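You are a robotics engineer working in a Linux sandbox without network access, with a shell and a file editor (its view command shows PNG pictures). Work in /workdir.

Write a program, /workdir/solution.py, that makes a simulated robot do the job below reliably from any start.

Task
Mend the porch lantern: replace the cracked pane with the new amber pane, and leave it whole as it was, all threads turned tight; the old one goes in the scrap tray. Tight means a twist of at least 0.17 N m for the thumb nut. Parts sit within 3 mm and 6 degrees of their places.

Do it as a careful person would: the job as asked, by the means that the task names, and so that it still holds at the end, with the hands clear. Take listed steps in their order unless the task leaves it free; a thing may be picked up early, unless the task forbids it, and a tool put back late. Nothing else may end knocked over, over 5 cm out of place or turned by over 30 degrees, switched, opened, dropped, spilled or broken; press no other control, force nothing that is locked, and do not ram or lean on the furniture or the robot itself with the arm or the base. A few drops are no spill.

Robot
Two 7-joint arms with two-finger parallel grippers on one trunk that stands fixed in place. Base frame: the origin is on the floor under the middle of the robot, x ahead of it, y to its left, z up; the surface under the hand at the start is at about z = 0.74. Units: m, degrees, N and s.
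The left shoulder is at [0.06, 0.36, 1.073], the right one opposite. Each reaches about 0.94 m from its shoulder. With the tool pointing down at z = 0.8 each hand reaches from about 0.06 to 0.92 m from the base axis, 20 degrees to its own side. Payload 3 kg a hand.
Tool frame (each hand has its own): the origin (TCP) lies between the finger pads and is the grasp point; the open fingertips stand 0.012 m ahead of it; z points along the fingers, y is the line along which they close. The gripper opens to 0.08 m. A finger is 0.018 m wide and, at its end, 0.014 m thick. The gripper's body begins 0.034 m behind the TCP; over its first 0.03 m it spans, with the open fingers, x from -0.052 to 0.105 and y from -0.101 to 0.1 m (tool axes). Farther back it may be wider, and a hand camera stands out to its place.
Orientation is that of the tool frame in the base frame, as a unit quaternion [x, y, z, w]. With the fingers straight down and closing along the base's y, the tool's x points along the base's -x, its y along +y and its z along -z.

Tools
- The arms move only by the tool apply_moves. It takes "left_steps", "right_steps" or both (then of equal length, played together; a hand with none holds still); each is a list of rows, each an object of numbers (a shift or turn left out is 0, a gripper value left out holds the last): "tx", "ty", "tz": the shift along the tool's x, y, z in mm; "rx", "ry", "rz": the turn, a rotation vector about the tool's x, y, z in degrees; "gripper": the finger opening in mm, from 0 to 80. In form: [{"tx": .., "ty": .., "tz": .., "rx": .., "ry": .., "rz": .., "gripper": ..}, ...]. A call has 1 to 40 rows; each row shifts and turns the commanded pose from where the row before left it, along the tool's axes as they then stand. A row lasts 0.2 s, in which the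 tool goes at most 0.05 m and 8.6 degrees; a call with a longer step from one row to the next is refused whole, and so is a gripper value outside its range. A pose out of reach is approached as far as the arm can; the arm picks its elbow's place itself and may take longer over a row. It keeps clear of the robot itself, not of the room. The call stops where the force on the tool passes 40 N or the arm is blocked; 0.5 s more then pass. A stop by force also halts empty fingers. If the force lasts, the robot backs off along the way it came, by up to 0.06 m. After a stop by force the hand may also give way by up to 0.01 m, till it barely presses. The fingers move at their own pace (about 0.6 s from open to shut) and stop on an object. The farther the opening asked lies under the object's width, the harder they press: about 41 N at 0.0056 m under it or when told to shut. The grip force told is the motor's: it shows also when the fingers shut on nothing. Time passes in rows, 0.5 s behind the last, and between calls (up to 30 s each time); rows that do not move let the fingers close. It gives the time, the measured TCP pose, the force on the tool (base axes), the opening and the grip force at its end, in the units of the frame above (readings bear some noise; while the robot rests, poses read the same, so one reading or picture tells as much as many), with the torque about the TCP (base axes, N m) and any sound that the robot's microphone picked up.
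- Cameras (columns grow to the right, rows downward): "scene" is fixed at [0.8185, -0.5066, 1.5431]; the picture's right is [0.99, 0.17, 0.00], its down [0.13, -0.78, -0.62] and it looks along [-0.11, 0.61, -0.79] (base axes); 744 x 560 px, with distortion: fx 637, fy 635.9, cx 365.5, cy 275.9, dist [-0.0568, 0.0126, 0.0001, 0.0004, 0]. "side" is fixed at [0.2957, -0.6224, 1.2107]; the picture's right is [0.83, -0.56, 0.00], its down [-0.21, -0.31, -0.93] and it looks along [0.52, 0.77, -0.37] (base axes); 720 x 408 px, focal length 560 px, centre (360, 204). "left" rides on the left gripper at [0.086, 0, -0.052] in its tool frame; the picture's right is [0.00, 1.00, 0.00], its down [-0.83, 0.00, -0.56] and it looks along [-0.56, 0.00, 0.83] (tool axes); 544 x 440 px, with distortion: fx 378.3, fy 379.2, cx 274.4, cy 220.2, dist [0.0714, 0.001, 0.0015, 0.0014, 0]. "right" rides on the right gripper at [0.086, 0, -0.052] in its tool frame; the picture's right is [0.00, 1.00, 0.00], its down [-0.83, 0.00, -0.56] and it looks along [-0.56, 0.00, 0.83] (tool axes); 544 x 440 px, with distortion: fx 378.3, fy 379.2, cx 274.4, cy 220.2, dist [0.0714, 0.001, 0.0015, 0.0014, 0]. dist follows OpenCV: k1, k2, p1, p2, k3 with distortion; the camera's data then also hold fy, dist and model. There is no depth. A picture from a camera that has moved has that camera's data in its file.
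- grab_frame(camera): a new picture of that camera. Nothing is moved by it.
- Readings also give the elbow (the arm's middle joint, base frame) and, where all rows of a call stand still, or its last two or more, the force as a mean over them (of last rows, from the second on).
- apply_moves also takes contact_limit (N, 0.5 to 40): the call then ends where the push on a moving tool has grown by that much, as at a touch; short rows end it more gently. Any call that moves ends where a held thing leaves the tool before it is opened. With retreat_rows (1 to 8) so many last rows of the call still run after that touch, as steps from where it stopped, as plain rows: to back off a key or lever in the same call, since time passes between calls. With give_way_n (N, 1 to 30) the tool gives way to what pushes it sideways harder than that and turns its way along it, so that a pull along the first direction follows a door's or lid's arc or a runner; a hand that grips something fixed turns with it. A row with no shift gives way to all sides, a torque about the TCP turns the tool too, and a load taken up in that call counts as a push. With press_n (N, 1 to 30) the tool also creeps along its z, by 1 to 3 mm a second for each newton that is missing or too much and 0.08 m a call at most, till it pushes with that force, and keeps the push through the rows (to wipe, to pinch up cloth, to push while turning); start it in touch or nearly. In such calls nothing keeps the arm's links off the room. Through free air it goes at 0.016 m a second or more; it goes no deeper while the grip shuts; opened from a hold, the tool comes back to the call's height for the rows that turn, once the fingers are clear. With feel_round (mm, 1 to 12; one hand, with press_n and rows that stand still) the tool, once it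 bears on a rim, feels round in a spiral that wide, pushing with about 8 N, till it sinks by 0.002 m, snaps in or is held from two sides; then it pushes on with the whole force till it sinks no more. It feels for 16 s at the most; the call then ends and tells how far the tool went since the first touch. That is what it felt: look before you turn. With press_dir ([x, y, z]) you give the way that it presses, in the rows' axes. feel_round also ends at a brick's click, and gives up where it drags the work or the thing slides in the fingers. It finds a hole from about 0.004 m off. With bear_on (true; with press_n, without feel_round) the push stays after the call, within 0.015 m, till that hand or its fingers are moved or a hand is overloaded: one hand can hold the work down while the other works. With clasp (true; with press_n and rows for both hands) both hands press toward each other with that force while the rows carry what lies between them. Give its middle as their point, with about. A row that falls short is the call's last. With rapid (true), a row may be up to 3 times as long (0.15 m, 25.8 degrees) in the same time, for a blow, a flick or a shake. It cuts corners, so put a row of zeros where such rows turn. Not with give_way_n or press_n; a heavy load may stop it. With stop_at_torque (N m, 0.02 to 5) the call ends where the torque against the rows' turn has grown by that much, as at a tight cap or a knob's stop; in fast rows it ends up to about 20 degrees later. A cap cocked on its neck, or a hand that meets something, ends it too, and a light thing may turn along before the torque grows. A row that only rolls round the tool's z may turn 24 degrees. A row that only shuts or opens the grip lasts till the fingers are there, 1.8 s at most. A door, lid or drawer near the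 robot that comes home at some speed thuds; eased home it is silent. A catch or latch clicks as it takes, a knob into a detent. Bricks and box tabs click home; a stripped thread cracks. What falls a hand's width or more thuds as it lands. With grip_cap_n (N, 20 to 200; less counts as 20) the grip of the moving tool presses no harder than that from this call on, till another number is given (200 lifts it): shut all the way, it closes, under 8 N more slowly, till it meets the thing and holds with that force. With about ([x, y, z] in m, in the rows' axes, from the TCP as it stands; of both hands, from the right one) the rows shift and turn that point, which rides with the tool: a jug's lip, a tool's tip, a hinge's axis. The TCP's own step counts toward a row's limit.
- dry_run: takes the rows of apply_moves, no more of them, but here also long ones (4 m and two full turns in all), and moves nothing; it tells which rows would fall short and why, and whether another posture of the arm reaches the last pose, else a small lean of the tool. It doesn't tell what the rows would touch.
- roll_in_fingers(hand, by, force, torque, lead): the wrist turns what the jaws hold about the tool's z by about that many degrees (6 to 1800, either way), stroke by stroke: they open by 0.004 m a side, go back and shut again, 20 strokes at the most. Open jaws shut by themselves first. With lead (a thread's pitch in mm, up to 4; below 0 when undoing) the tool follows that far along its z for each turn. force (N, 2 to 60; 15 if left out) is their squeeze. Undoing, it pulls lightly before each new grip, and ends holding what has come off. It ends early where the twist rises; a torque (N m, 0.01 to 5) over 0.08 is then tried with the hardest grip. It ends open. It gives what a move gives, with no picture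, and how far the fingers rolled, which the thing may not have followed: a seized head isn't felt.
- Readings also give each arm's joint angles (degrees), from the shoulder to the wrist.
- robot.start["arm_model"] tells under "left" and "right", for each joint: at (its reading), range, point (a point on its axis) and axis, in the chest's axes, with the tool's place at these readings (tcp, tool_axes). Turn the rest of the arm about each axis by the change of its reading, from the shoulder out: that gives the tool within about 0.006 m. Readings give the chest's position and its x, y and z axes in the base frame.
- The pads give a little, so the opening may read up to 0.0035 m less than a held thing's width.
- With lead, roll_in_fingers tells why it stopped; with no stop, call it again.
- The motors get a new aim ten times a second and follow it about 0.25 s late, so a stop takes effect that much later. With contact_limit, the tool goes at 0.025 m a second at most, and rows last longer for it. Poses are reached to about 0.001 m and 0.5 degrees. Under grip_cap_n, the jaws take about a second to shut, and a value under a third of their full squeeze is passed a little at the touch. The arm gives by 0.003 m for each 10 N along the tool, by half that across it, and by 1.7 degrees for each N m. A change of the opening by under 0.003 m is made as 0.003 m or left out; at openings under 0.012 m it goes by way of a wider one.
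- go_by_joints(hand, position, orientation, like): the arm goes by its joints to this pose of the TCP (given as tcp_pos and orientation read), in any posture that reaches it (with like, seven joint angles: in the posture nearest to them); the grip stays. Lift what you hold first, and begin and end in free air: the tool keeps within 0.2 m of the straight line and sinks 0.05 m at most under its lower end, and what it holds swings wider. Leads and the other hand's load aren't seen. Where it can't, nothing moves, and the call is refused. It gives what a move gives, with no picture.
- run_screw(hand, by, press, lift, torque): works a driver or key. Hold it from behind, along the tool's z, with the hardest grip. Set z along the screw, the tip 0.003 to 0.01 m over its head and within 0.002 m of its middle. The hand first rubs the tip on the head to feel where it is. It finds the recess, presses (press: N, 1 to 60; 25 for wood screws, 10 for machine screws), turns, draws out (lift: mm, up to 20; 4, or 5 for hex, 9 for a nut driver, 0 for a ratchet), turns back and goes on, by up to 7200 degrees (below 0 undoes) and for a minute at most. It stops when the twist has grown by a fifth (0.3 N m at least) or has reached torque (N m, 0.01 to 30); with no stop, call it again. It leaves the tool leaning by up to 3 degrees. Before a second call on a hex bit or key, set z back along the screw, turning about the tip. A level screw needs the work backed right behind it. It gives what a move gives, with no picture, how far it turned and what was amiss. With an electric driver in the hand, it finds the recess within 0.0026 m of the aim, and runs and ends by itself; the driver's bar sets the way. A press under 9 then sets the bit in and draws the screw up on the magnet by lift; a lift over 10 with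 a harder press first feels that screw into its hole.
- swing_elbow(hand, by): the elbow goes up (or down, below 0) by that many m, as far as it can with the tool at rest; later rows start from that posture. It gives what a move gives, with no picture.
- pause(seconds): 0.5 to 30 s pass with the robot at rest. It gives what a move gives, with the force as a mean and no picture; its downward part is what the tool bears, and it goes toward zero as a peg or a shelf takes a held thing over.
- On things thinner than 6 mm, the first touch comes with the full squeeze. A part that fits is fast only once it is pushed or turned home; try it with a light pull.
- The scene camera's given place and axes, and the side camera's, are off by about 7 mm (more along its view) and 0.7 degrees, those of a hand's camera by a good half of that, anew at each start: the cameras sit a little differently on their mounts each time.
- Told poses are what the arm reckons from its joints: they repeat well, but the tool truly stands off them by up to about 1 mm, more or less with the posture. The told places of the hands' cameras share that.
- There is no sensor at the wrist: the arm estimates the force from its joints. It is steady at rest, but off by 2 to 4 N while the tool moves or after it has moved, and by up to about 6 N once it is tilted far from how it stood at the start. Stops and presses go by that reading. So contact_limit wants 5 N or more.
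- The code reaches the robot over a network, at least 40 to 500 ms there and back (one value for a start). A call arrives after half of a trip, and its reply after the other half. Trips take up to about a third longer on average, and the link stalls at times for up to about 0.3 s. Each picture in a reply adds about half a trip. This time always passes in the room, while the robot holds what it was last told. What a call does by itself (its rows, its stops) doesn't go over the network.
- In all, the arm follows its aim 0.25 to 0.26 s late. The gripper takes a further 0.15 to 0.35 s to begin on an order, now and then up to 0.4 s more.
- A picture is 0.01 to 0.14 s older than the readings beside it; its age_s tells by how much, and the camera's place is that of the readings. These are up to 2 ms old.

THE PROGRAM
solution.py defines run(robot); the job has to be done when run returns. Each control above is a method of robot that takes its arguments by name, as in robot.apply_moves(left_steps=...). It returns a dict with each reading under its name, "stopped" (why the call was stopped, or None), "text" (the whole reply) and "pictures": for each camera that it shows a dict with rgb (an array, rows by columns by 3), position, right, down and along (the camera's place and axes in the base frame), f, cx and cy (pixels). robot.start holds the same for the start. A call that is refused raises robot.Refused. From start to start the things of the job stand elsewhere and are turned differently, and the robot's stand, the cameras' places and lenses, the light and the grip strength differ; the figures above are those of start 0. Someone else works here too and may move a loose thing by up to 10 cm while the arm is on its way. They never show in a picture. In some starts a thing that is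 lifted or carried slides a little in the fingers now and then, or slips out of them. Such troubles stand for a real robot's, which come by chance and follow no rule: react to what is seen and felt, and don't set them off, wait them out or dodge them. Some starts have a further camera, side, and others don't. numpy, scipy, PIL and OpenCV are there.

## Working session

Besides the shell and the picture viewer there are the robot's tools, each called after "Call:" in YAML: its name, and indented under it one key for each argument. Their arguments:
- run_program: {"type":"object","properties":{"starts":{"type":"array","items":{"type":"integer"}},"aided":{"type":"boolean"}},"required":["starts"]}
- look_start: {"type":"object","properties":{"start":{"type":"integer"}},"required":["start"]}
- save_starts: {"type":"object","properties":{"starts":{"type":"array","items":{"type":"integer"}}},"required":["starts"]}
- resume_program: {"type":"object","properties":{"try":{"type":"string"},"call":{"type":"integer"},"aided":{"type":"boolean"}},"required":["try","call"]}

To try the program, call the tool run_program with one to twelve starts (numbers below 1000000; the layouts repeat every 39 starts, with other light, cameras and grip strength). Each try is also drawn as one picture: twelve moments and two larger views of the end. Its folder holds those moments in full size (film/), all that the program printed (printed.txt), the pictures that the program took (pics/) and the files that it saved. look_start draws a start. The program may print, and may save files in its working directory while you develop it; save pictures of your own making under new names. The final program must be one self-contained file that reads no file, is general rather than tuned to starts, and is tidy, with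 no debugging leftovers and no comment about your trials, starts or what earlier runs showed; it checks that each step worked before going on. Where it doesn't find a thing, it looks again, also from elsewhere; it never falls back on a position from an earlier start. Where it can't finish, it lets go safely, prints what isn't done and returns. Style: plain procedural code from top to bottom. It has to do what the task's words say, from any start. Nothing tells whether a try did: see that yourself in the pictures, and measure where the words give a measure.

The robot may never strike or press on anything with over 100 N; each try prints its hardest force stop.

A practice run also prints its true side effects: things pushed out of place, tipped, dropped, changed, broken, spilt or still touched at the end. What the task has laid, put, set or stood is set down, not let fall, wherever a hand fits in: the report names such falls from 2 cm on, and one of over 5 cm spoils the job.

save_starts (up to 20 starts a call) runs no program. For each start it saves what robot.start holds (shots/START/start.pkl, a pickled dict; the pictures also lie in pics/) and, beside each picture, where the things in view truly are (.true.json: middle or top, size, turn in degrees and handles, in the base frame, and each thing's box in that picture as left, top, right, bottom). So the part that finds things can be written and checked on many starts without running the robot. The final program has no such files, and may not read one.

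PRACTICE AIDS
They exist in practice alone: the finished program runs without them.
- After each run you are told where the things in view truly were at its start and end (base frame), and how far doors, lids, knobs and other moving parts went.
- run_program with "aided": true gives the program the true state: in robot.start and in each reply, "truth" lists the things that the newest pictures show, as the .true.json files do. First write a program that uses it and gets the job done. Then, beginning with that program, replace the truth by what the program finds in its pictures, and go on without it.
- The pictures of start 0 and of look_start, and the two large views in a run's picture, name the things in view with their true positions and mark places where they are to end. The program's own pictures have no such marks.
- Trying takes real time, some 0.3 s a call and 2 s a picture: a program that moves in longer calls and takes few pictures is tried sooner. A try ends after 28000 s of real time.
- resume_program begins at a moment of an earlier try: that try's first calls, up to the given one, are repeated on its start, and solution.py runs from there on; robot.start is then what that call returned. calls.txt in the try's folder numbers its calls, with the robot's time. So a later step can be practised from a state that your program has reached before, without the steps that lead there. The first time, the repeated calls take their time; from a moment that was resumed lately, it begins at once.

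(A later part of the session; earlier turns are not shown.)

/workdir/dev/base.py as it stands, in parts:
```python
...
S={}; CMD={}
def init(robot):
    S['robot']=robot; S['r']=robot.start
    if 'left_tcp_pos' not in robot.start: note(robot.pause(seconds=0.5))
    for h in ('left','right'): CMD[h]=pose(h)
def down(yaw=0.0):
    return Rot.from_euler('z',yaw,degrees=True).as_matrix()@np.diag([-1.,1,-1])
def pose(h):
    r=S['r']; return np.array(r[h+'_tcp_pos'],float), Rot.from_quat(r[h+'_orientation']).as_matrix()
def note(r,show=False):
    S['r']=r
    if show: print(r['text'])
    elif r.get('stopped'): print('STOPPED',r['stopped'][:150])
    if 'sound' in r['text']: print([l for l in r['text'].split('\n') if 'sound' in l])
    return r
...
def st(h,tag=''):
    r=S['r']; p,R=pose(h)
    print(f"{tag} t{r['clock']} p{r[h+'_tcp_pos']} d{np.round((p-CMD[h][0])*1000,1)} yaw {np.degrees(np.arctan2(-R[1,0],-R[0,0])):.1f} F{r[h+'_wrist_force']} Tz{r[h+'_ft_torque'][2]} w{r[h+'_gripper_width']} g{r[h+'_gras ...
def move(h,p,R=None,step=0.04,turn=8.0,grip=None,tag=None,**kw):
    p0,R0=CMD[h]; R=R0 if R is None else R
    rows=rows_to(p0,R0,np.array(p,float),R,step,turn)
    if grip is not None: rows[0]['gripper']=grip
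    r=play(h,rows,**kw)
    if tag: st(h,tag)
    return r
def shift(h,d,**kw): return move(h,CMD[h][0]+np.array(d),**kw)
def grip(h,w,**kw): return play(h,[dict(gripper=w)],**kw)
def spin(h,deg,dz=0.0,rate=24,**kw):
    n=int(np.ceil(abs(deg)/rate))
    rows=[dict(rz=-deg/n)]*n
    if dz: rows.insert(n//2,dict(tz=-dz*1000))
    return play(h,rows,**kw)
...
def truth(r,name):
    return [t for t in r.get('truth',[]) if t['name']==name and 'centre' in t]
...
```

```bash
cd /workdir; cat > dev/arm.py <<'E'
import pickle,numpy as np
from scipy.spatial.transform import Rotation as Rot
from scipy.optimize import least_squares
d=pickle.load(open('shots/1/start.pkl','rb')); M=d['arm_model']; C=np.array([0,0,1.073])
def fk(h,q):
    m=M[h]; R=np.eye(3); t=np.zeros(3); pts=[]
    for a,p,dq in zip(m['axis'],m['point'],np.radians(np.array(q)-m['at'])):
        pts.append(R@p+t+C)
        Q=Rot.from_rotvec(np.array(a)*dq).as_matrix(); t=t+R@(p-Q@p); R=R@Q
    return R@m['tcp']+t+C, R@np.array(m['tool_axes']).T, np.array(pts)
def ik(h,p,R,q0,q3=None):
    rg=np.array(M[h]['range'])
    def f(q):
        a,B,_=fk(h,q); e=[*(a-p)*10,*Rot.from_matrix(B@R.T).as_rotvec()]
        if q3 is not None: e.append((q[2]-q3)*0.01)
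        return e
    s=least_squares(f,np.clip(q0,rg[:,0]+1,rg[:,1]-1),bounds=(rg[:,0],rg[:,1]))
    return s.x,np.linalg.norm(s.fun[:6])
if __name__=='__main__':
  np.set_printoptions(precision=2,suppress=True,linewidth=200)
  for T in ([0.708,-0.19],[0.708,-0.29],[0.808,-0.14],[0.708,-0.09],[0.62,-0.25]):
    print(T)
    for th in (37,):
        dv=np.array([np.cos(np.radians(th)),0,-np.sin(np.radians(th))])
        R=np.column_stack([[0,-1,0],np.cross(dv,[0,-1,0]),dv]); p=np.array([T[0]+0.064,T[1],0.746])-0.1*dv
        for q3 in (-40,0,30,60,90):
            q,e=ik('right',p,R,[0,30,q3,120,0,-20,-60],q3)
            print('  ',th,q3,np.round(q),round(e,3),'elbow',fk('right',q)[2][3],'wrist',fk('right',q)[2][5])
E
python3 dev/arm.py
```

```text
[0.708, -0.19]
   37 -40 [ 56.  56. -40. 123.   2. -33. -48.] 0.039 elbow [ 0.27 -0.14  1.2 ] wrist [ 0.49 -0.24  0.88]
   37 0 [ 27.  46.  -3. 119.  32. -33. -99.] 0.106 elbow [ 0.32 -0.24  1.23] wrist [ 0.48 -0.17  0.88]
   37 30 [   4.   46.   22.  117.   43.  -33. -124.] 0.193 elbow [ 0.34 -0.31  1.24] wrist [ 0.5  -0.15  0.91]
   37 60 [ -15.   52.   43.  115.   47.  -33. -145.] 0.296 elbow [ 0.35 -0.38  1.22] wrist [ 0.52 -0.16  0.94]
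   37 90 [ -30.   62.   59.  114.   50.  -33. -164.] 0.4 elbow [ 0.35 -0.45  1.18] wrist [ 0.54 -0.18  0.97]
[0.708, -0.29]
   37 -40 [ 43.  51. -39. 126.  -9. -33. -50.] 0.138 elbow [ 0.3  -0.2   1.22] wrist [ 0.49 -0.33  0.9 ]
   37 0 [ 12.  42.  -2. 126.  13. -33. -93.] 0.146 elbow [ 0.33 -0.31  1.25] wrist [ 0.49 -0.28  0.89]
   37 30 [ -12.   45.   25.  124.   26.  -33. -120.] 0.191 elbow [ 0.34 -0.38  1.25] wrist [ 0.5  -0.26  0.91]
   37 60 [ -33.   53.   48.  122.   36.  -33. -146.] 0.266 elbow [ 0.33 -0.46  1.22] wrist [ 0.52 -0.25  0.94]
   37 90 [ -47.   66.   64.  120.   44.  -33. -171.] 0.356 elbow [ 0.32 -0.53  1.17] wrist [ 0.54 -0.27  0.97]
[0.808, -0.14]
   37 -40 [ 49.  65. -40.  98.  -4. -21. -41.] 0.0 elbow [ 0.3  -0.16  1.15] wrist [ 0.59 -0.21  0.88]
   37 0 [  27.   60.   -0.   89.   50.  -28. -119.] 0.0 elbow [ 0.34 -0.22  1.16] wrist [ 0.58 -0.1   0.87]
   37 30 [   9.   63.   25.   83.   59.  -33. -149.] 0.074 elbow [ 0.37 -0.27  1.15] wrist [ 0.6  -0.07  0.91]
   37 60 [  -5.   68.   45.   82.   59.  -33. -168.] 0.208 elbow [ 0.38 -0.33  1.14] wrist [ 0.62 -0.09  0.94]
   37 90 [ -18.   78.   63.   82.   57.  -33. -186.] 0.342 elbow [ 0.38 -0.39  1.1 ] wrist [ 0.64 -0.12  0.97]
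[0.708, -0.09]
   37 -40 [ 66.  60. -40. 116.  16. -26. -52.] 0.0 elbow [ 0.23 -0.1   1.17] wrist [ 0.49 -0.14  0.88]
   37 0 [  38.   52.   -3.  106.   52.  -33. -110.] 0.05 elbow [ 0.3  -0.18  1.2 ] wrist [ 0.48 -0.06  0.88]
   37 30 [  19.   51.   19.  104.   59.  -33. -132.] 0.179 elbow [ 0.33 -0.24  1.21] wrist [ 0.5  -0.05  0.91]
   37 60 [   1.   55.   39.  104.   59.  -33. -148.] 0.307 elbow [ 0.35 -0.31  1.2 ] wrist [ 0.52 -0.06  0.95]
   37 90 [ -14.   62.   54.  104.   57.  -33. -162.] 0.427 elbow [ 0.37 -0.37  1.18] wrist [ 0.54 -0.08  0.97]
[0.62, -0.25]
   37 -40 [ 59.  46. -41. 141.   5. -33. -54.] 0.199 elbow [ 0.24 -0.15  1.25] wrist [ 0.41 -0.27  0.91]
   37 0 [ 24.  35.  -4. 140.  24. -33. -92.] 0.245 elbow [ 0.29 -0.27  1.29] wrist [ 0.41 -0.24  0.91]
   37 30 [  -4.   35.   23.  138.   31.  -33. -113.] 0.298 elbow [ 0.31 -0.34  1.29] wrist [ 0.42 -0.23  0.93]
   37 60 [ -27.   42.   45.  137.   38.  -33. -133.] 0.367 elbow [ 0.31 -0.42  1.27] wrist [ 0.43 -0.23  0.95]
   37 90 [ -43.   52.   60.  136.   44.  -33. -153.] 0.444 elbow [ 0.31 -0.5   1.23] wrist [ 0.45 -0.24  0.97]
```

```bash
cd /workdir; cat > dev/e7.py <<'E'
def nut(tag):
    r=S['robot'].grab_frame(camera='left'); q=S['r']; p,R=pose('left')
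    n=min(truth(r,'thumb nut'),key=lambda t:np.linalg.norm(t['centre']-p)); ro=truth(r,'lantern roof')[0]
    yaw=np.degrees(np.arctan2(-R[1,0],-R[0,0])); cy=np.degrees(np.arctan2(-CMD['left'][1][1,0],-CMD['left'][1][0,0]))
    print(f"{tag} cmd {cy:.1f} lag {yaw-cy:.1f} nut {n['yaw']-ro['yaw']:.0f} roof {ro['yaw']:.0f} Tz {q['left_ft_torque'][2]} Fz {q['left_wrist_force'][2]} w {q['left_gripper_width']}")
def run(robot):
    init(robot)
    h='left'
    move('right',[0.5,-0.35,1.15],down(0))
    move(h,[0.678,0.045,0.99],down(0),grip=50)
    move(h,[0.678,0.045,0.916],step=0.02)
    grip(h,0); shift(h,[0,0,0.007],step=0.004); shift(h,[-0.2,0,0],step=0.02); shift(h,[0,0,-0.0075],step=0.004)
    grip(h,50); shift(h,[0,0,0.06])
    r=robot.grab_frame(camera=h)
    n=np.array(sorted(t['centre'] for t in truth(r,'thumb nut'))[0])
    move(h,[n[0],n[1],0.96],down(-90),grip=34)
    move(h,[n[0],n[1],0.8995],step=0.02)
    grip(h,0); shift(h,[0,0,-0.008],step=0.003); nut('pressed')
    for i in range(8): spin(h,3); nut('undo')
    spin(h,66,rate=8); nut('undone')
    spin(h,-60,rate=8); nut('back')
    for i in range(22): spin(h,-3); nut('do')
    spin(h,100,rate=8); nut('undone')
    r=spin(h,-140,rate=4,stop_at_torque=0.25); print(r['stopped']); nut('torque stop')
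E
cat dev/base.py dev/e7.py > solution.py
```

```text
(no output)
```

Call:
run_program:
  starts: [5]
  aided: true

```text
start 5: the program ran to its end; ended at 65 s after 83 calls; force stops 0; side effects: lantern frame was pushed out of place; lantern nut0 is still touched; picture: runs/010_start5/film.png
truly, at the start (base frame, m): amber pane middle [0.755, 0.154, 0.807], turned 2.0 degrees; amber pane middle [0.678, -0.001, 0.817], turned 0.0 degrees; amber pane middle [0.678, 0.091, 0.817], turned -180.0 degrees; lantern roof middle [0.678, 0.045, 0.905], turned -90.0 degrees; thumb nut middle [0.632, 0.091, 0.889], turned -90.0 degrees; thumb nut middle [0.724, -0.001, 0.889], turned -90.0 degrees; cracked pane middle [0.632, 0.045, 0.817], turned -90.0 degrees; scrap tray top [0.708, -0.19, 0.744], turned -90.0 degrees; scrap tray middle [0.708, -0.19, 0.752], turned -90.0 degrees; lantern frame middle [0.678, 0.045, 0.815], turned -90.0 degrees
truly, at the end (base frame, m): amber pane middle [0.755, 0.154, 0.807], turned 2.0 degrees; amber pane middle [0.522, 0.036, 0.817], turned 32.0 degrees; amber pane middle [0.473, 0.114, 0.817], turned -148.0 degrees; lantern roof middle [0.497, 0.075, 0.905], turned -58.0 degrees; thumb nut middle [0.434, 0.09, 0.889], turned -63.0 degrees; thumb nut middle [0.561, 0.061, 0.889], turned -58.0 degrees; cracked pane middle [0.459, 0.05, 0.817], turned -58.0 degrees; scrap tray top [0.708, -0.19, 0.744], turned -90.0 degrees; lantern frame middle [0.497, 0.075, 0.815], turned -58.0 degrees; pane stand middle [0.755, 0.157, 0.755], turned 2.0 degrees; pine blank middle [0.698, 0.333, 0.749], turned 0.0 degrees; scrap tray middle [0.708, -0.19, 0.752], turned -90.0 degrees; aluminum fence middle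 [0.698, 0.417, 0.766], turned 0.0 degrees; bit organizer leaflet middle [0.447, -0.065, 0.533], turned -90.0 degrees
pressed cmd -90.0 lag 0.2 nut 0 roof -90 Tz -0.06 Fz 20.6 w 0.023
undo cmd -87.0 lag 0.1 nut 3 roof -90 Tz -0.09 Fz 21.1 w 0.023
undo cmd -84.0 lag 0.0 nut 6 roof -90 Tz 0.03 Fz 20.2 w 0.023
undo cmd -81.0 lag 0.1 nut 9 roof -90 Tz -0.07 Fz 20.4 w 0.023
undo cmd -78.0 lag 0.2 nut 12 roof -90 Tz 0.06 Fz 20.6 w 0.023
undo cmd -75.0 lag 0.1 nut 15 roof -90 Tz -0.06 Fz 17.4 w 0.023
undo cmd -72.0 lag 0.2 nut 17 roof -90 Tz 0.03 Fz 17.6 w 0.023
undo cmd -69.0 lag 0.3 nut 21 roof -90 Tz 0.0 Fz 16.1 w 0.023
undo cmd -66.0 lag 0.1 nut 23 roof -90 Tz -0.03 Fz 17.2 w 0.023
undone cmd -0.0 lag -0.1 nut 89 roof -90 Tz 0.03 Fz 17.1 w 0.023
back cmd -60.0 lag -0.0 nut 29 roof -90 Tz 0.05 Fz 17.2 w 0.023
do cmd -63.0 lag -0.0 nut 26 roof -90 Tz -0.07 Fz 15.9 w 0.023
do cmd -66.0 lag 0.1 nut 23 roof -90 Tz -0.13 Fz 16.6 w 0.023
do cmd -69.0 lag 0.2 nut 20 roof -90 Tz -0.2 Fz 16.4 w 0.023
do cmd -72.0 lag -0.0 nut 17 roof -90 Tz -0.02 Fz 16.0 w 0.023
do cmd -75.0 lag -0.0 nut 14 roof -90 Tz -0.16 Fz 16.8 w 0.023
do cmd -78.0 lag 0.3 nut 12 roof -90 Tz -0.03 Fz 14.4 w 0.023
do cmd -81.0 lag 0.1 nut 8 roof -90 Tz 0.1 Fz 14.3 w 0.023
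do cmd -84.0 lag 0.2 nut 6 roof -90 Tz -0.11 Fz 13.9 w 0.023
do cmd -87.0 lag 0.2 nut 3 roof -90 Tz 0.11 Fz 13.8 w 0.023
do cmd -90.0 lag 0.2 nut 0 roof -90 Tz 0.07 Fz 14.4 w 0.023
do cmd -93.0 lag 0.2 nut -3 roof -90 Tz 0.16 Fz 13.6 w 0.023
do cmd -96.0 lag 0.3 nut -6 roof -90 Tz 0.1 Fz 13.6 w 0.023
do cmd -99.0 lag 0.4 nut -9 roof -90 Tz -0.06 Fz 13.6 w 0.023
do cmd -102.0 lag 0.1 nut -12 roof -90 Tz 0.08 Fz 14.7 w 0.023
do cmd -105.0 lag 0.6 nut -14 roof -90 Tz 0.0 Fz 15.7 w 0.023
do cmd -108.0 lag 0.2 nut -16 roof -90 Tz 0.15 Fz 13.7 w 0.023
do cmd -111.0 lag 0.3 nut -16 roof -90 Tz 0.09 Fz 15.7 w 0.023
do cmd -114.0 lag 0.3 nut -16 roof -90 Tz -0.05 Fz 12.7 w 0.023
do cmd -117.0 lag 0.0 nut -16 roof -90 Tz 0.15 Fz 11.5 w 0.0227
do cmd -120.0 lag 0.5 nut -15 roof -91 Tz 0.16 Fz 9.3 w 0.0223
do cmd -123.0 lag 0.8 nut -15 roof -91 Tz 0.27 Fz 10.2 w 0.022
do cmd -126.0 lag 0.5 nut -16 roof -91 Tz 0.18 Fz 8.9 w 0.022
undone cmd -26.0 lag -0.2 nut 42 roof -47 Tz 0.1 Fz 10.2 w 0.0216
STOPPED stopped in row 16 (left hand): the torque grew by the amount asked; the commanded pose is now the measured one
stopped in row 16 (left hand): the torque grew by the amount asked; the commanded pose is now the measured one
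torque stop cmd -84.5 lag 0.0 nut -5 roof -58 Tz -0.03 Fz 1.0 w 0.0216
```

```bash
cd /workdir; python3 - <<'E'
s=open('dev/e7.py').read()
i=s.index("    grip(h,0); shift(h,[0,0,0.007]")
s=s[:i]+'''    grip(h,0); shift(h,[0,0,0.007],step=0.004); shift(h,[-0.2,0,0],step=0.02); st(h,'carry'); shift(h,[0,0,-0.0075],step=0.004)
    grip(h,50); st(h,'free'); shift(h,[0,0,0.06])
    def tonut(yaw):
        r=robot.grab_frame(camera=h)
        n=np.array(sorted(t['centre'] for t in truth(r,'thumb nut'))[0])
        move(h,[n[0],n[1],0.93],down(yaw),grip=34)
        move(h,[n[0],n[1],0.9],step=0.02)
    def loosen():
        grip(h,0); shift(h,[0,0,-0.009],step=0.005); spin(h,90,rate=8); nut('loosened'); shift(h,[0,0,0.009],step=0.005); grip(h,34)
    tonut(-105); loosen()
    for lim in (0.15,0.25,0.35,0.5):
        tonut(-15); grip(h,0); shift(h,[0,0,-0.010],step=0.005); nut('pressed')
        r=spin(h,-120,rate=3,stop_at_torque=lim); nut('lim %s'%lim); grip(h,34); shift(h,[0,0,0.02])
    for tq in (0.12,0.17,0.25):
        tonut(-105); loosen(); tonut(-45)
        r=note(robot.roll_in_fingers(hand=h,by=200,lead=1.0,torque=tq)); CMD[h]=pose(h)
        print([l for l in r['text'].split('\\n') if not l.startswith(('left','right','chest','clock'))]); nut('roll %s'%tq); shift(h,[0,0,0.02])
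    tonut(-90); grip(h,0); st(h,'gripped')
    for F in (0,0.008):
        shift(h,[0,0,-F],step=0.005)
        for d in (1,-1,1,-1):
            shift(h,[-d*0.012*0.707,d*0.012*0.707,0],step=0.003); st(h,'drag')
'''
open('dev/e8.py','w').write(s)
E
cat dev/base.py dev/e8.py > solution.py
```

```text
(no output)
```

Call:
run_program:
  starts: [5]
  aided: true

```text
start 5: the program ran to its end; ended at 197 s after 117 calls; force stops 1, the hardest at 40 N; side effects: lantern frame was pushed out of place; lantern nut0 is still touched; picture: runs/011_start5/film.png
truly, at the start (base frame, m): amber pane middle [0.755, 0.154, 0.807], turned 2.0 degrees; amber pane middle [0.678, -0.001, 0.817], turned 0.0 degrees; amber pane middle [0.678, 0.091, 0.817], turned -180.0 degrees; lantern roof middle [0.678, 0.045, 0.905], turned -90.0 degrees; thumb nut middle [0.632, 0.091, 0.889], turned -90.0 degrees; thumb nut middle [0.724, -0.001, 0.889], turned -90.0 degrees; cracked pane middle [0.632, 0.045, 0.817], turned -90.0 degrees; scrap tray top [0.708, -0.19, 0.744], turned -90.0 degrees; scrap tray middle [0.708, -0.19, 0.752], turned -90.0 degrees; lantern frame middle [0.678, 0.045, 0.815], turned -90.0 degrees
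truly, at the end (base frame, m): amber pane middle [0.755, 0.154, 0.807], turned 2.0 degrees; amber pane middle [0.451, 0.026, 0.818], turned 87.0 degrees; lantern roof middle [0.405, 0.028, 0.905], turned -3.0 degrees; thumb nut middle [0.357, -0.016, 0.889], turned -23.0 degrees; thumb nut middle [0.453, 0.071, 0.889], turned -3.0 degrees; cracked pane middle [0.403, -0.019, 0.817], turned -3.0 degrees; scrap tray top [0.708, -0.19, 0.744], turned -90.0 degrees; lantern frame middle [0.405, 0.028, 0.816], turned -3.0 degrees; scrap tray middle [0.708, -0.19, 0.752], turned -90.0 degrees; bit organizer leaflet middle [0.447, -0.065, 0.533], turned -90.0 degrees
 by the amount asked; the commanded pose is now the measured one
lim 0.35 cmd -59.6 lag 0.0 nut -36 roof -90 Tz -0.1 Fz 2.1 w 0.0216
pressed cmd -15.0 lag 0.3 nut -36 roof -90 Tz 0.13 Fz 25.0 w 0.0216
lim 0.5 cmd -135.0 lag 1.0 nut 312 roof -143 Tz 0.36 Fz 14.7 w 0.0227
STOPPED stopped in row 1 (left hand): the force on the tool passed its limit at 40 N (the readings are from after the stop); the commanded pose is now the mea
loosened cmd -14.8 lag -1.4 nut -47 roof -68 Tz -0.84 Fz 22.4 w 0.0324
STOPPED the twist at the wrist rose to the torque asked for
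['stops so far: 1, the hardest at 40 N', 'fingers rolled: 1.0', 'strokes: 2', 'stopped: the twist at the wrist rose to the torque asked for']
roll 0.12 cmd -46.0 lag 0.0 nut -47 roof -67 Tz -0.04 Fz 0.6 w 0.0349
loosened cmd -15.0 lag -0.7 nut -44 roof 2 Tz -0.31 Fz 13.9 w 0.022
STOPPED the twist at the wrist rose to the torque asked for
['stops so far: 1, the hardest at 40 N', 'fingers rolled: 18.0', 'strokes: 2', 'stopped: the twist at the wrist rose to the torque asked for']
roll 0.17 cmd -62.7 lag 0.0 nut -43 roof 2 Tz -0.07 Fz 1.0 w 0.0367
loosened cmd -15.0 lag -0.1 nut 48 roof 3 Tz -0.02 Fz 18.9 w 0.0216
STOPPED the twist at the wrist rose to the torque asked for
['stops so far: 1, the hardest at 40 N', 'fingers rolled: 106.0', 'strokes: 3', 'stopped: the twist at the wrist rose to the torque asked for']
roll 0.25 cmd -103.6 lag 0.0 nut -23 roof -13 Tz -0.13 Fz 0.8 w 0.0367
gripped t183.3 p[0.3568, -0.0169, 0.8999] d[-0.2  0.1 -0.1] yaw -90.1 F[0.1, -0.7, 1.7] Tz-0.1 w0.0227 g35.8 j7 -35.8
drag t185.6 p[0.3485, -0.0089, 0.8998] d[-0.  -0.4 -0.2] yaw -90.3 F[3.4, -2.6, 1.0] Tz-0.16 w0.0227 g35.7 j7 -36.6
drag t187.0 p[0.3565, -0.0175, 0.8997] d[-0.5 -0.5 -0.3] yaw -90.0 F[-2.8, 0.5, 0.7] Tz-0.1 w0.0223 g35.3 j7 -35.7
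drag t188.4 p[0.3491, -0.0089, 0.8999] d[ 0.6 -0.4 -0.1] yaw -90.3 F[3.1, -3.1, 1.5] Tz-0.25 w0.0223 g36.5 j7 -36.6
drag t189.8 p[0.3564, -0.0171, 0.8998] d[-0.6 -0.1 -0.2] yaw -90.1 F[-1.4, 1.8, 0.6] Tz-0.06 w0.022 g36.2 j7 -35.8
drag t192.3 p[0.3517, -0.0119, 0.8993] d[ 3.2 -3.4  7.3] yaw -90.4 F[4.4, -6.2, 13.9] Tz-0.32 w0.022 g35.9 j7 -36.3
drag t193.7 p[0.3565, -0.0175, 0.8988] d[-0.5 -0.5  6.8] yaw -90.2 F[-7.2, 4.8, 17.1] Tz-0.17 w0.0216 g35.6 j7 -35.9
drag t195.2 p[0.3514, -0.0118, 0.8988] d[ 2.9 -3.3  6.8] yaw -90.3 F[4.5, -7.2, 13.1] Tz-0.2 w0.0216 g35.8 j7 -36.2
drag t196.6 p[0.3563, -0.0168, 0.8984] d[-0.7  0.2  6.4] yaw -90.0 F[-6.8, 4.6, 16.4] Tz0.04 w0.0216 g36.1 j7 -35.6
```

```bash
cd /workdir; d=$(ls -d runs/* | tail -1); cut -c1-250 $d/printed.txt | head -24
```

```text
carry t12.2 p[0.4787, 0.0451, 0.9228] d[ 0.7  0.1 -0.2] yaw 0.1 F[2.0, 0.9, -6.5] Tz-0.1 w0.0331 g36.0 j7 39.9
free t14.4 p[0.4785, 0.0452, 0.9158] d[0.5 0.2 0.3] yaw 0.1 F[1.7, -0.4, 1.8] Tz-0.01 w0.05 g0.0 j7 40.2
loosened cmd -15.0 lag -0.1 nut 94 roof -90 Tz -0.1 Fz 25.0 w 0.0216
pressed cmd -15.0 lag -0.1 nut 97 roof -90 Tz 0.02 Fz 23.2 w 0.0216
STOPPED stopped in row 35 (left hand): the torque grew by the amount asked; the commanded pose is now the measured one
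lim 0.15 cmd -116.1 lag 0.0 nut -4 roof -90 Tz -0.08 Fz 1.4 w 0.0216
pressed cmd -15.0 lag -0.2 nut 8 roof -90 Tz -0.02 Fz 18.4 w 0.0216
STOPPED stopped in row 8 (left hand): the torque grew by the amount asked; the commanded pose is now the measured one
lim 0.25 cmd -36.8 lag 0.0 nut -14 roof -90 Tz -0.06 Fz 1.9 w 0.0216
pressed cmd -15.0 lag -0.3 nut -14 roof -90 Tz 0.15 Fz 22.5 w 0.023
STOPPED stopped in row 16 (left hand): the torque grew by the amount asked; the commanded pose is now the measured one
lim 0.35 cmd -59.6 lag 0.0 nut -36 roof -90 Tz -0.1 Fz 2.1 w 0.0216
pressed cmd -15.0 lag 0.3 nut -36 roof -90 Tz 0.13 Fz 25.0 w 0.0216
lim 0.5 cmd -135.0 lag 1.0 nut 312 roof -143 Tz 0.36 Fz 14.7 w 0.0227
STOPPED stopped in row 1 (left hand): the force on the tool passed its limit at 40 N (the readings are from after the stop); the commanded pose is now the mea
loosened cmd -14.8 lag -1.4 nut -47 roof -68 Tz -0.84 Fz 22.4 w 0.0324
STOPPED the twist at the wrist rose to the torque asked for
['stops so far: 1, the hardest at 40 N', 'fingers rolled: 1.0', 'strokes: 2', 'stopped: the twist at the wrist rose to the torque asked for']
roll 0.12 cmd -46.0 lag 0.0 nut -47 roof -67 Tz -0.04 Fz 0.6 w 0.0349
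loosened cmd -15.0 lag -0.7 nut -44 roof 2 Tz -0.31 Fz 13.9 w 0.022
STOPPED the twist at the wrist rose to the torque asked for
['stops so far: 1, the hardest at 40 N', 'fingers rolled: 18.0', 'strokes: 2', 'stopped: the twist at the wrist rose to the torque asked for']
roll 0.17 cmd -62.7 lag 0.0 nut -43 roof 2 Tz -0.07 Fz 1.0 w 0.0367
loosened cmd -15.0 lag -0.1 nut 48 roof 3 Tz -0.02 Fz 18.9 w 0.0216
```

```bash
cd /workdir; cat > dev/vis0.py <<'E'
import numpy as np,cv2,pickle
def cam(p): return dict(rgb=p['rgb'],pos=np.array(p['position']),R=np.column_stack([p['right'],p['down'],p['along']]),f=np.array([p['f'],p.get('fy',p['f'])]),c=np.array([p['cx'],p['cy']]),dist=np.array(p.get('dist',np.zeros(5))))
def project(c,P):
    X=(P-c['pos'])@c['R']; z=np.maximum(X[...,2],1e-3); x=X[...,0]/z;y=X[...,1]/z; k1,k2,p1,p2,k3=c['dist']
    r2=np.minimum(x*x+y*y,2); k=1+r2*(k1+r2*(k2+r2*k3))
    return np.stack([x*k+2*p1*x*y+p2*(r2+2*x*x),y*k+p1*(r2+2*y*y)+2*p2*x*y],-1)*c['f']+c['c']
def ortho(c,z,xr,yr,res):
    X,Y=np.meshgrid(np.arange(xr[1],xr[0],-res),np.arange(yr[1],yr[0],-res),indexing='ij')
    uv=project(c,np.stack([X,Y,0*X+z],-1)).astype(np.float32)
    return cv2.remap(c['rgb'],uv[...,0],uv[...,1],cv2.INTER_LINEAR)
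if __name__=='__main__':
    ims=[]
    for s,L in ((7,(0.678,0.045)),(6,(0.778,0.095)),(13,(0.728,0.045)),(33,(0.678,-0.005))):
        d=pickle.load(open(f'shots/{s}/start.pkl','rb'))
        o=ortho(cam(d['pictures']['scene']),0.74,(0.1,1.1),(-0.6,0.8),0.002)[:,:,::-1].copy()
        for x in np.arange(0.1,1.1,0.1): cv2.line(o,(0,int((1.1-x)/0.002)),(700,int((1.1-x)/0.002)),(0,255,255),1); cv2.putText(o,'%.1f'%x,(0,int((1.1-x)/0.002)),0,0.4,(0,255,255))
        for y in np.arange(-0.6,0.8,0.2): cv2.putText(o,'|%.1f'%y,(int((0.8-y)/0.002),12),0,0.4,(0,255,255))
        cv2.putText(o,f'{s} {L}',(300,490),0,0.6,(0,255,0)); ims.append(o)
    cv2.imwrite('v/t.png',np.vstack([np.hstack(ims[:2]),np.hstack(ims[2:])]))
E
python3 dev/vis0.py
```

```text
(no output)
```

View /workdir/v/t.png

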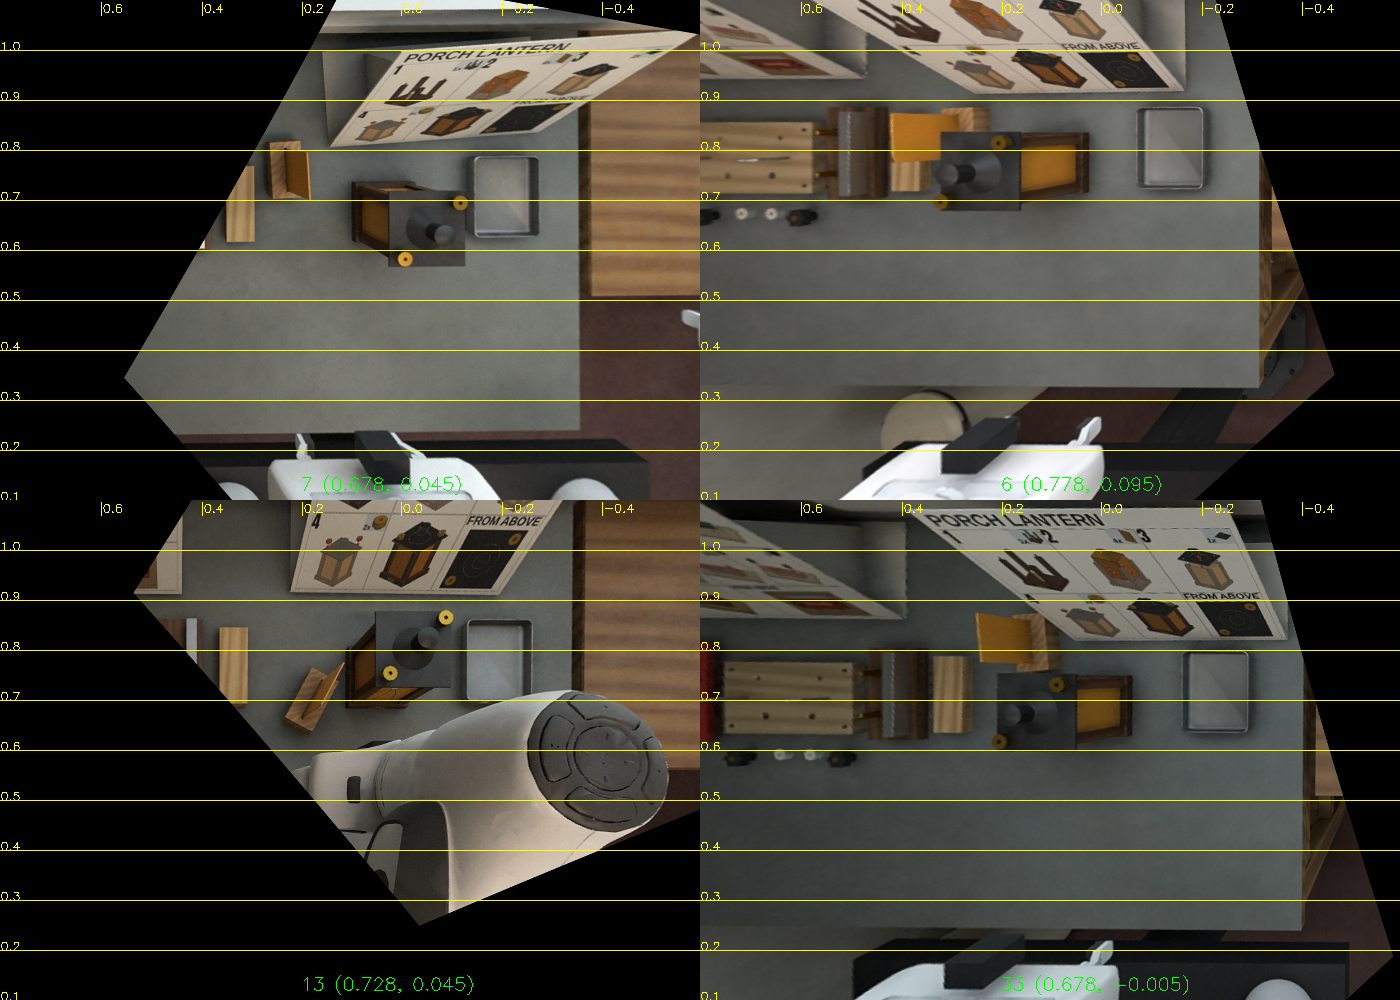

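```bash
cd /workdir; cat dev/base.py; echo ------; cat dev/vis0.py; echo ------; cat dev/arm.py; ls dev runs
```

```text
import numpy as np, cv2, pickle, time
from scipy.spatial.transform import Rotation as Rot
S={}; CMD={}
def init(robot):
    S['robot']=robot; S['r']=robot.start
    if 'left_tcp_pos' not in robot.start: note(robot.pause(seconds=0.5))
    for h in ('left','right'): CMD[h]=pose(h)
def down(yaw=0.0):
    return Rot.from_euler('z',yaw,degrees=True).as_matrix()@np.diag([-1.,1,-1])
def pose(h):
    r=S['r']; return np.array(r[h+'_tcp_pos'],float), Rot.from_quat(r[h+'_orientation']).as_matrix()
def note(r,show=False):
    S['r']=r
    if show: print(r['text'])
    elif r.get('stopped'): print('STOPPED',r['stopped'][:150])
    if 'sound' in r['text']: print([l for l in r['text'].split('\n') if 'sound' in l])
    return r
def play(h,rows,**kw):
    rows=[{k:float(v) for k,v in o.items()} for o in rows]
    for i in range(0,len(rows),40):
        r=note(S['robot'].apply_moves(**{h+'_steps':rows[i:i+40]},**kw))
        if r['stopped']:
            CMD[h]=pose(h); return r
        p,R=CMD[h]
        for o in rows[i:i+40]:
            p=p+R@np.array([o.get(k,0) for k in('tx','ty','tz')])/1000
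            R=R@Rot.from_rotvec([o.get(k,0) for k in('rx','ry','rz')],degrees=True).as_matrix()
        CMD[h]=(p,R)
    return r
def rows_to(p0,R0,p1,R1,step=0.04,turn=8.0):
    rv=Rot.from_matrix(R0.T@R1).as_rotvec()
    n=max(1,int(np.ceil(max(np.linalg.norm(p1-p0)/step,np.degrees(np.linalg.norm(rv))/turn))))
    out=[];R=R0
    for i in range(n):
        t=R.T@(p1-p0)/n*1000; r=np.degrees(rv)/n
        out.append(dict(tx=t[0],ty=t[1],tz=t[2],rx=r[0],ry=r[1],rz=r[2]))
        R=R@Rot.from_rotvec(rv/n).as_matrix()
    return out
def st(h,tag=''):
    r=S['r']; p,R=pose(h)
    print(f"{tag} t{r['clock']} p{r[h+'_tcp_pos']} d{np.round((p-CMD[h][0])*1000,1)} yaw {np.degrees(np.arctan2(-R[1,0],-R[0,0])):.1f} F{r[h+'_wrist_force']} Tz{r[h+'_ft_torque'][2]} w{r[h+'_gripper_width']} g{r[h+'_grasp_force']} j7 {r[h+'_joint angles'][6]}")
def move(h,p,R=None,step=0.04,turn=8.0,grip=None,tag=None,**kw):
    p0,R0=CMD[h]; R=R0 if R is None else R
    rows=rows_to(p0,R0,np.array(p,float),R,step,turn)
    if grip is not None: rows[0]['gripper']=grip
    r=play(h,rows,**kw)
    if tag: st(h,tag)
    return r
def shift(h,d,**kw): return move(h,CMD[h][0]+np.array(d),**kw)
def grip(h,w,**kw): return play(h,[dict(gripper=w)],**kw)
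def spin(h,deg,dz=0.0,rate=24,**kw):
    n=int(np.ceil(abs(deg)/rate))
    rows=[dict(rz=-deg/n)]*n
    if dz: rows.insert(n//2,dict(tz=-dz*1000))
    return play(h,rows,**kw)
def snap(c,name):
    r=S['robot'].grab_frame(camera=c)
    pickle.dump({**S['r'],**r},open(f'{name}.pkl','wb'))
    return r
def truth(r,name):
    return [t for t in r.get('truth',[]) if t['name']==name and 'centre' in t]
def tr(c,*names):
    r=S['robot'].grab_frame(camera=c)
    print('   ',' '.join(f"{t['name'].split()[-1]}{t['centre']}y{t['yaw']:.0f}t{t['tilt']}" for n in names for t in truth(r,n)))
    return r
------
import numpy as np,cv2,pickle
def cam(p): return dict(rgb=p['rgb'],pos=np.array(p['position']),R=np.column_stack([p['right'],p['down'],p['along']]),f=np.array([p['f'],p.get('fy',p['f'])]),c=np.array([p['cx'],p['cy']]),dist=np.array(p.get('dist',np.zeros(5))))
def project(c,P):
    X=(P-c['pos'])@c['R']; z=np.maximum(X[...,2],1e-3); x=X[...,0]/z;y=X[...,1]/z; k1,k2,p1,p2,k3=c['dist']
    r2=np.minimum(x*x+y*y,2); k=1+r2*(k1+r2*(k2+r2*k3))
    return np.stack([x*k+2*p1*x*y+p2*(r2+2*x*x),y*k+p1*(r2+2*y*y)+2*p2*x*y],-1)*c['f']+c['c']
def ortho(c,z,xr,yr,res):
    X,Y=np.meshgrid(np.arange(xr[1],xr[0],-res),np.arange(yr[1],yr[0],-res),indexing='ij')
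    uv=project(c,np.stack([X,Y,0*X+z],-1)).astype(np.float32)
    return cv2.remap(c['rgb'],uv[...,0],uv[...,1],cv2.INTER_LINEAR)
if __name__=='__main__':
    ims=[]
    for s,L in ((7,(0.678,0.045)),(6,(0.778,0.095)),(13,(0.728,0.045)),(33,(0.678,-0.005))):
        d=pickle.load(open(f'shots/{s}/start.pkl','rb'))
        o=ortho(cam(d['pictures']['scene']),0.74,(0.1,1.1),(-0.6,0.8),0.002)[:,:,::-1].copy()
        for x in np.arange(0.1,1.1,0.1): cv2.line(o,(0,int((1.1-x)/0.002)),(700,int((1.1-x)/0.002)),(0,255,255),1); cv2.putText(o,'%.1f'%x,(0,int((1.1-x)/0.002)),0,0.4,(0,255,255))
        for y in np.arange(-0.6,0.8,0.2): cv2.putText(o,'|%.1f'%y,(int((0.8-y)/0.002),12),0,0.4,(0,255,255))
        cv2.putText(o,f'{s} {L}',(300,490),0,0.6,(0,255,0)); ims.append(o)
    cv2.imwrite('v/t.png',np.vstack([np.hstack(ims[:2]),np.hstack(ims[2:])]))
------
import pickle,numpy as np
from scipy.spatial.transform import Rotation as Rot
from scipy.optimize import least_squares
d=pickle.load(open('shots/1/start.pkl','rb')); M=d['arm_model']; C=np.array([0,0,1.073])
def fk(h,q):
    m=M[h]; R=np.eye(3); t=np.zeros(3); pts=[]
    for a,p,dq in zip(m['axis'],m['point'],np.radians(np.array(q)-m['at'])):
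        pts.append(R@p+t+C)
        Q=Rot.from_rotvec(np.array(a)*dq).as_matrix(); t=t+R@(p-Q@p); R=R@Q
    return R@m['tcp']+t+C, R@np.array(m['tool_axes']).T, np.array(pts)
def ik(h,p,R,q0,q3=None):
    rg=np.array(M[h]['range'])
    def f(q):
        a,B,_=fk(h,q); e=[*(a-p)*10,*Rot.from_matrix(B@R.T).as_rotvec()]
        if q3 is not None: e.append((q[2]-q3)*0.01)
        return e
    s=least_squares(f,np.clip(q0,rg[:,0]+1,rg[:,1]-1),bounds=(rg[:,0],rg[:,1]))
    return s.x,np.linalg.norm(s.fun[:6])
if __name__=='__main__':
  np.set_printoptions(precision=2,suppress=True,linewidth=200)
  for T in ([0.708,-0.19],[0.708,-0.29],[0.808,-0.14],[0.708,-0.09],[0.62,-0.25]):
    print(T)
    for th in (37,):
        dv=np.array([np.cos(np.radians(th)),0,-np.sin(np.radians(th))])
        R=np.column_stack([[0,-1,0],np.cross(dv,[0,-1,0]),dv]); p=np.array([T[0]+0.064,T[1],0.746])-0.1*dv
        for q3 in (-40,0,30,60,90):
            q,e=ik('right',p,R,[0,30,q3,120,0,-20,-60],q3)
            print('  ',th,q3,np.round(q),round(e,3),'elbow',fk('right',q)[2][3],'wrist',fk('right',q)[2][5])
dev:
arm.py
base.py
e1.py
e2.py
e3.py
e4.py
e5.py
e6.py
e7.py
e8.py
pk.py
tile.py
vis0.py

runs:
003_start1
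004_start1
005_start1
006_start1
007_start1
008_start1
009_start1
009_start2
009_start3
009_start4
010_start5
011_start5
```

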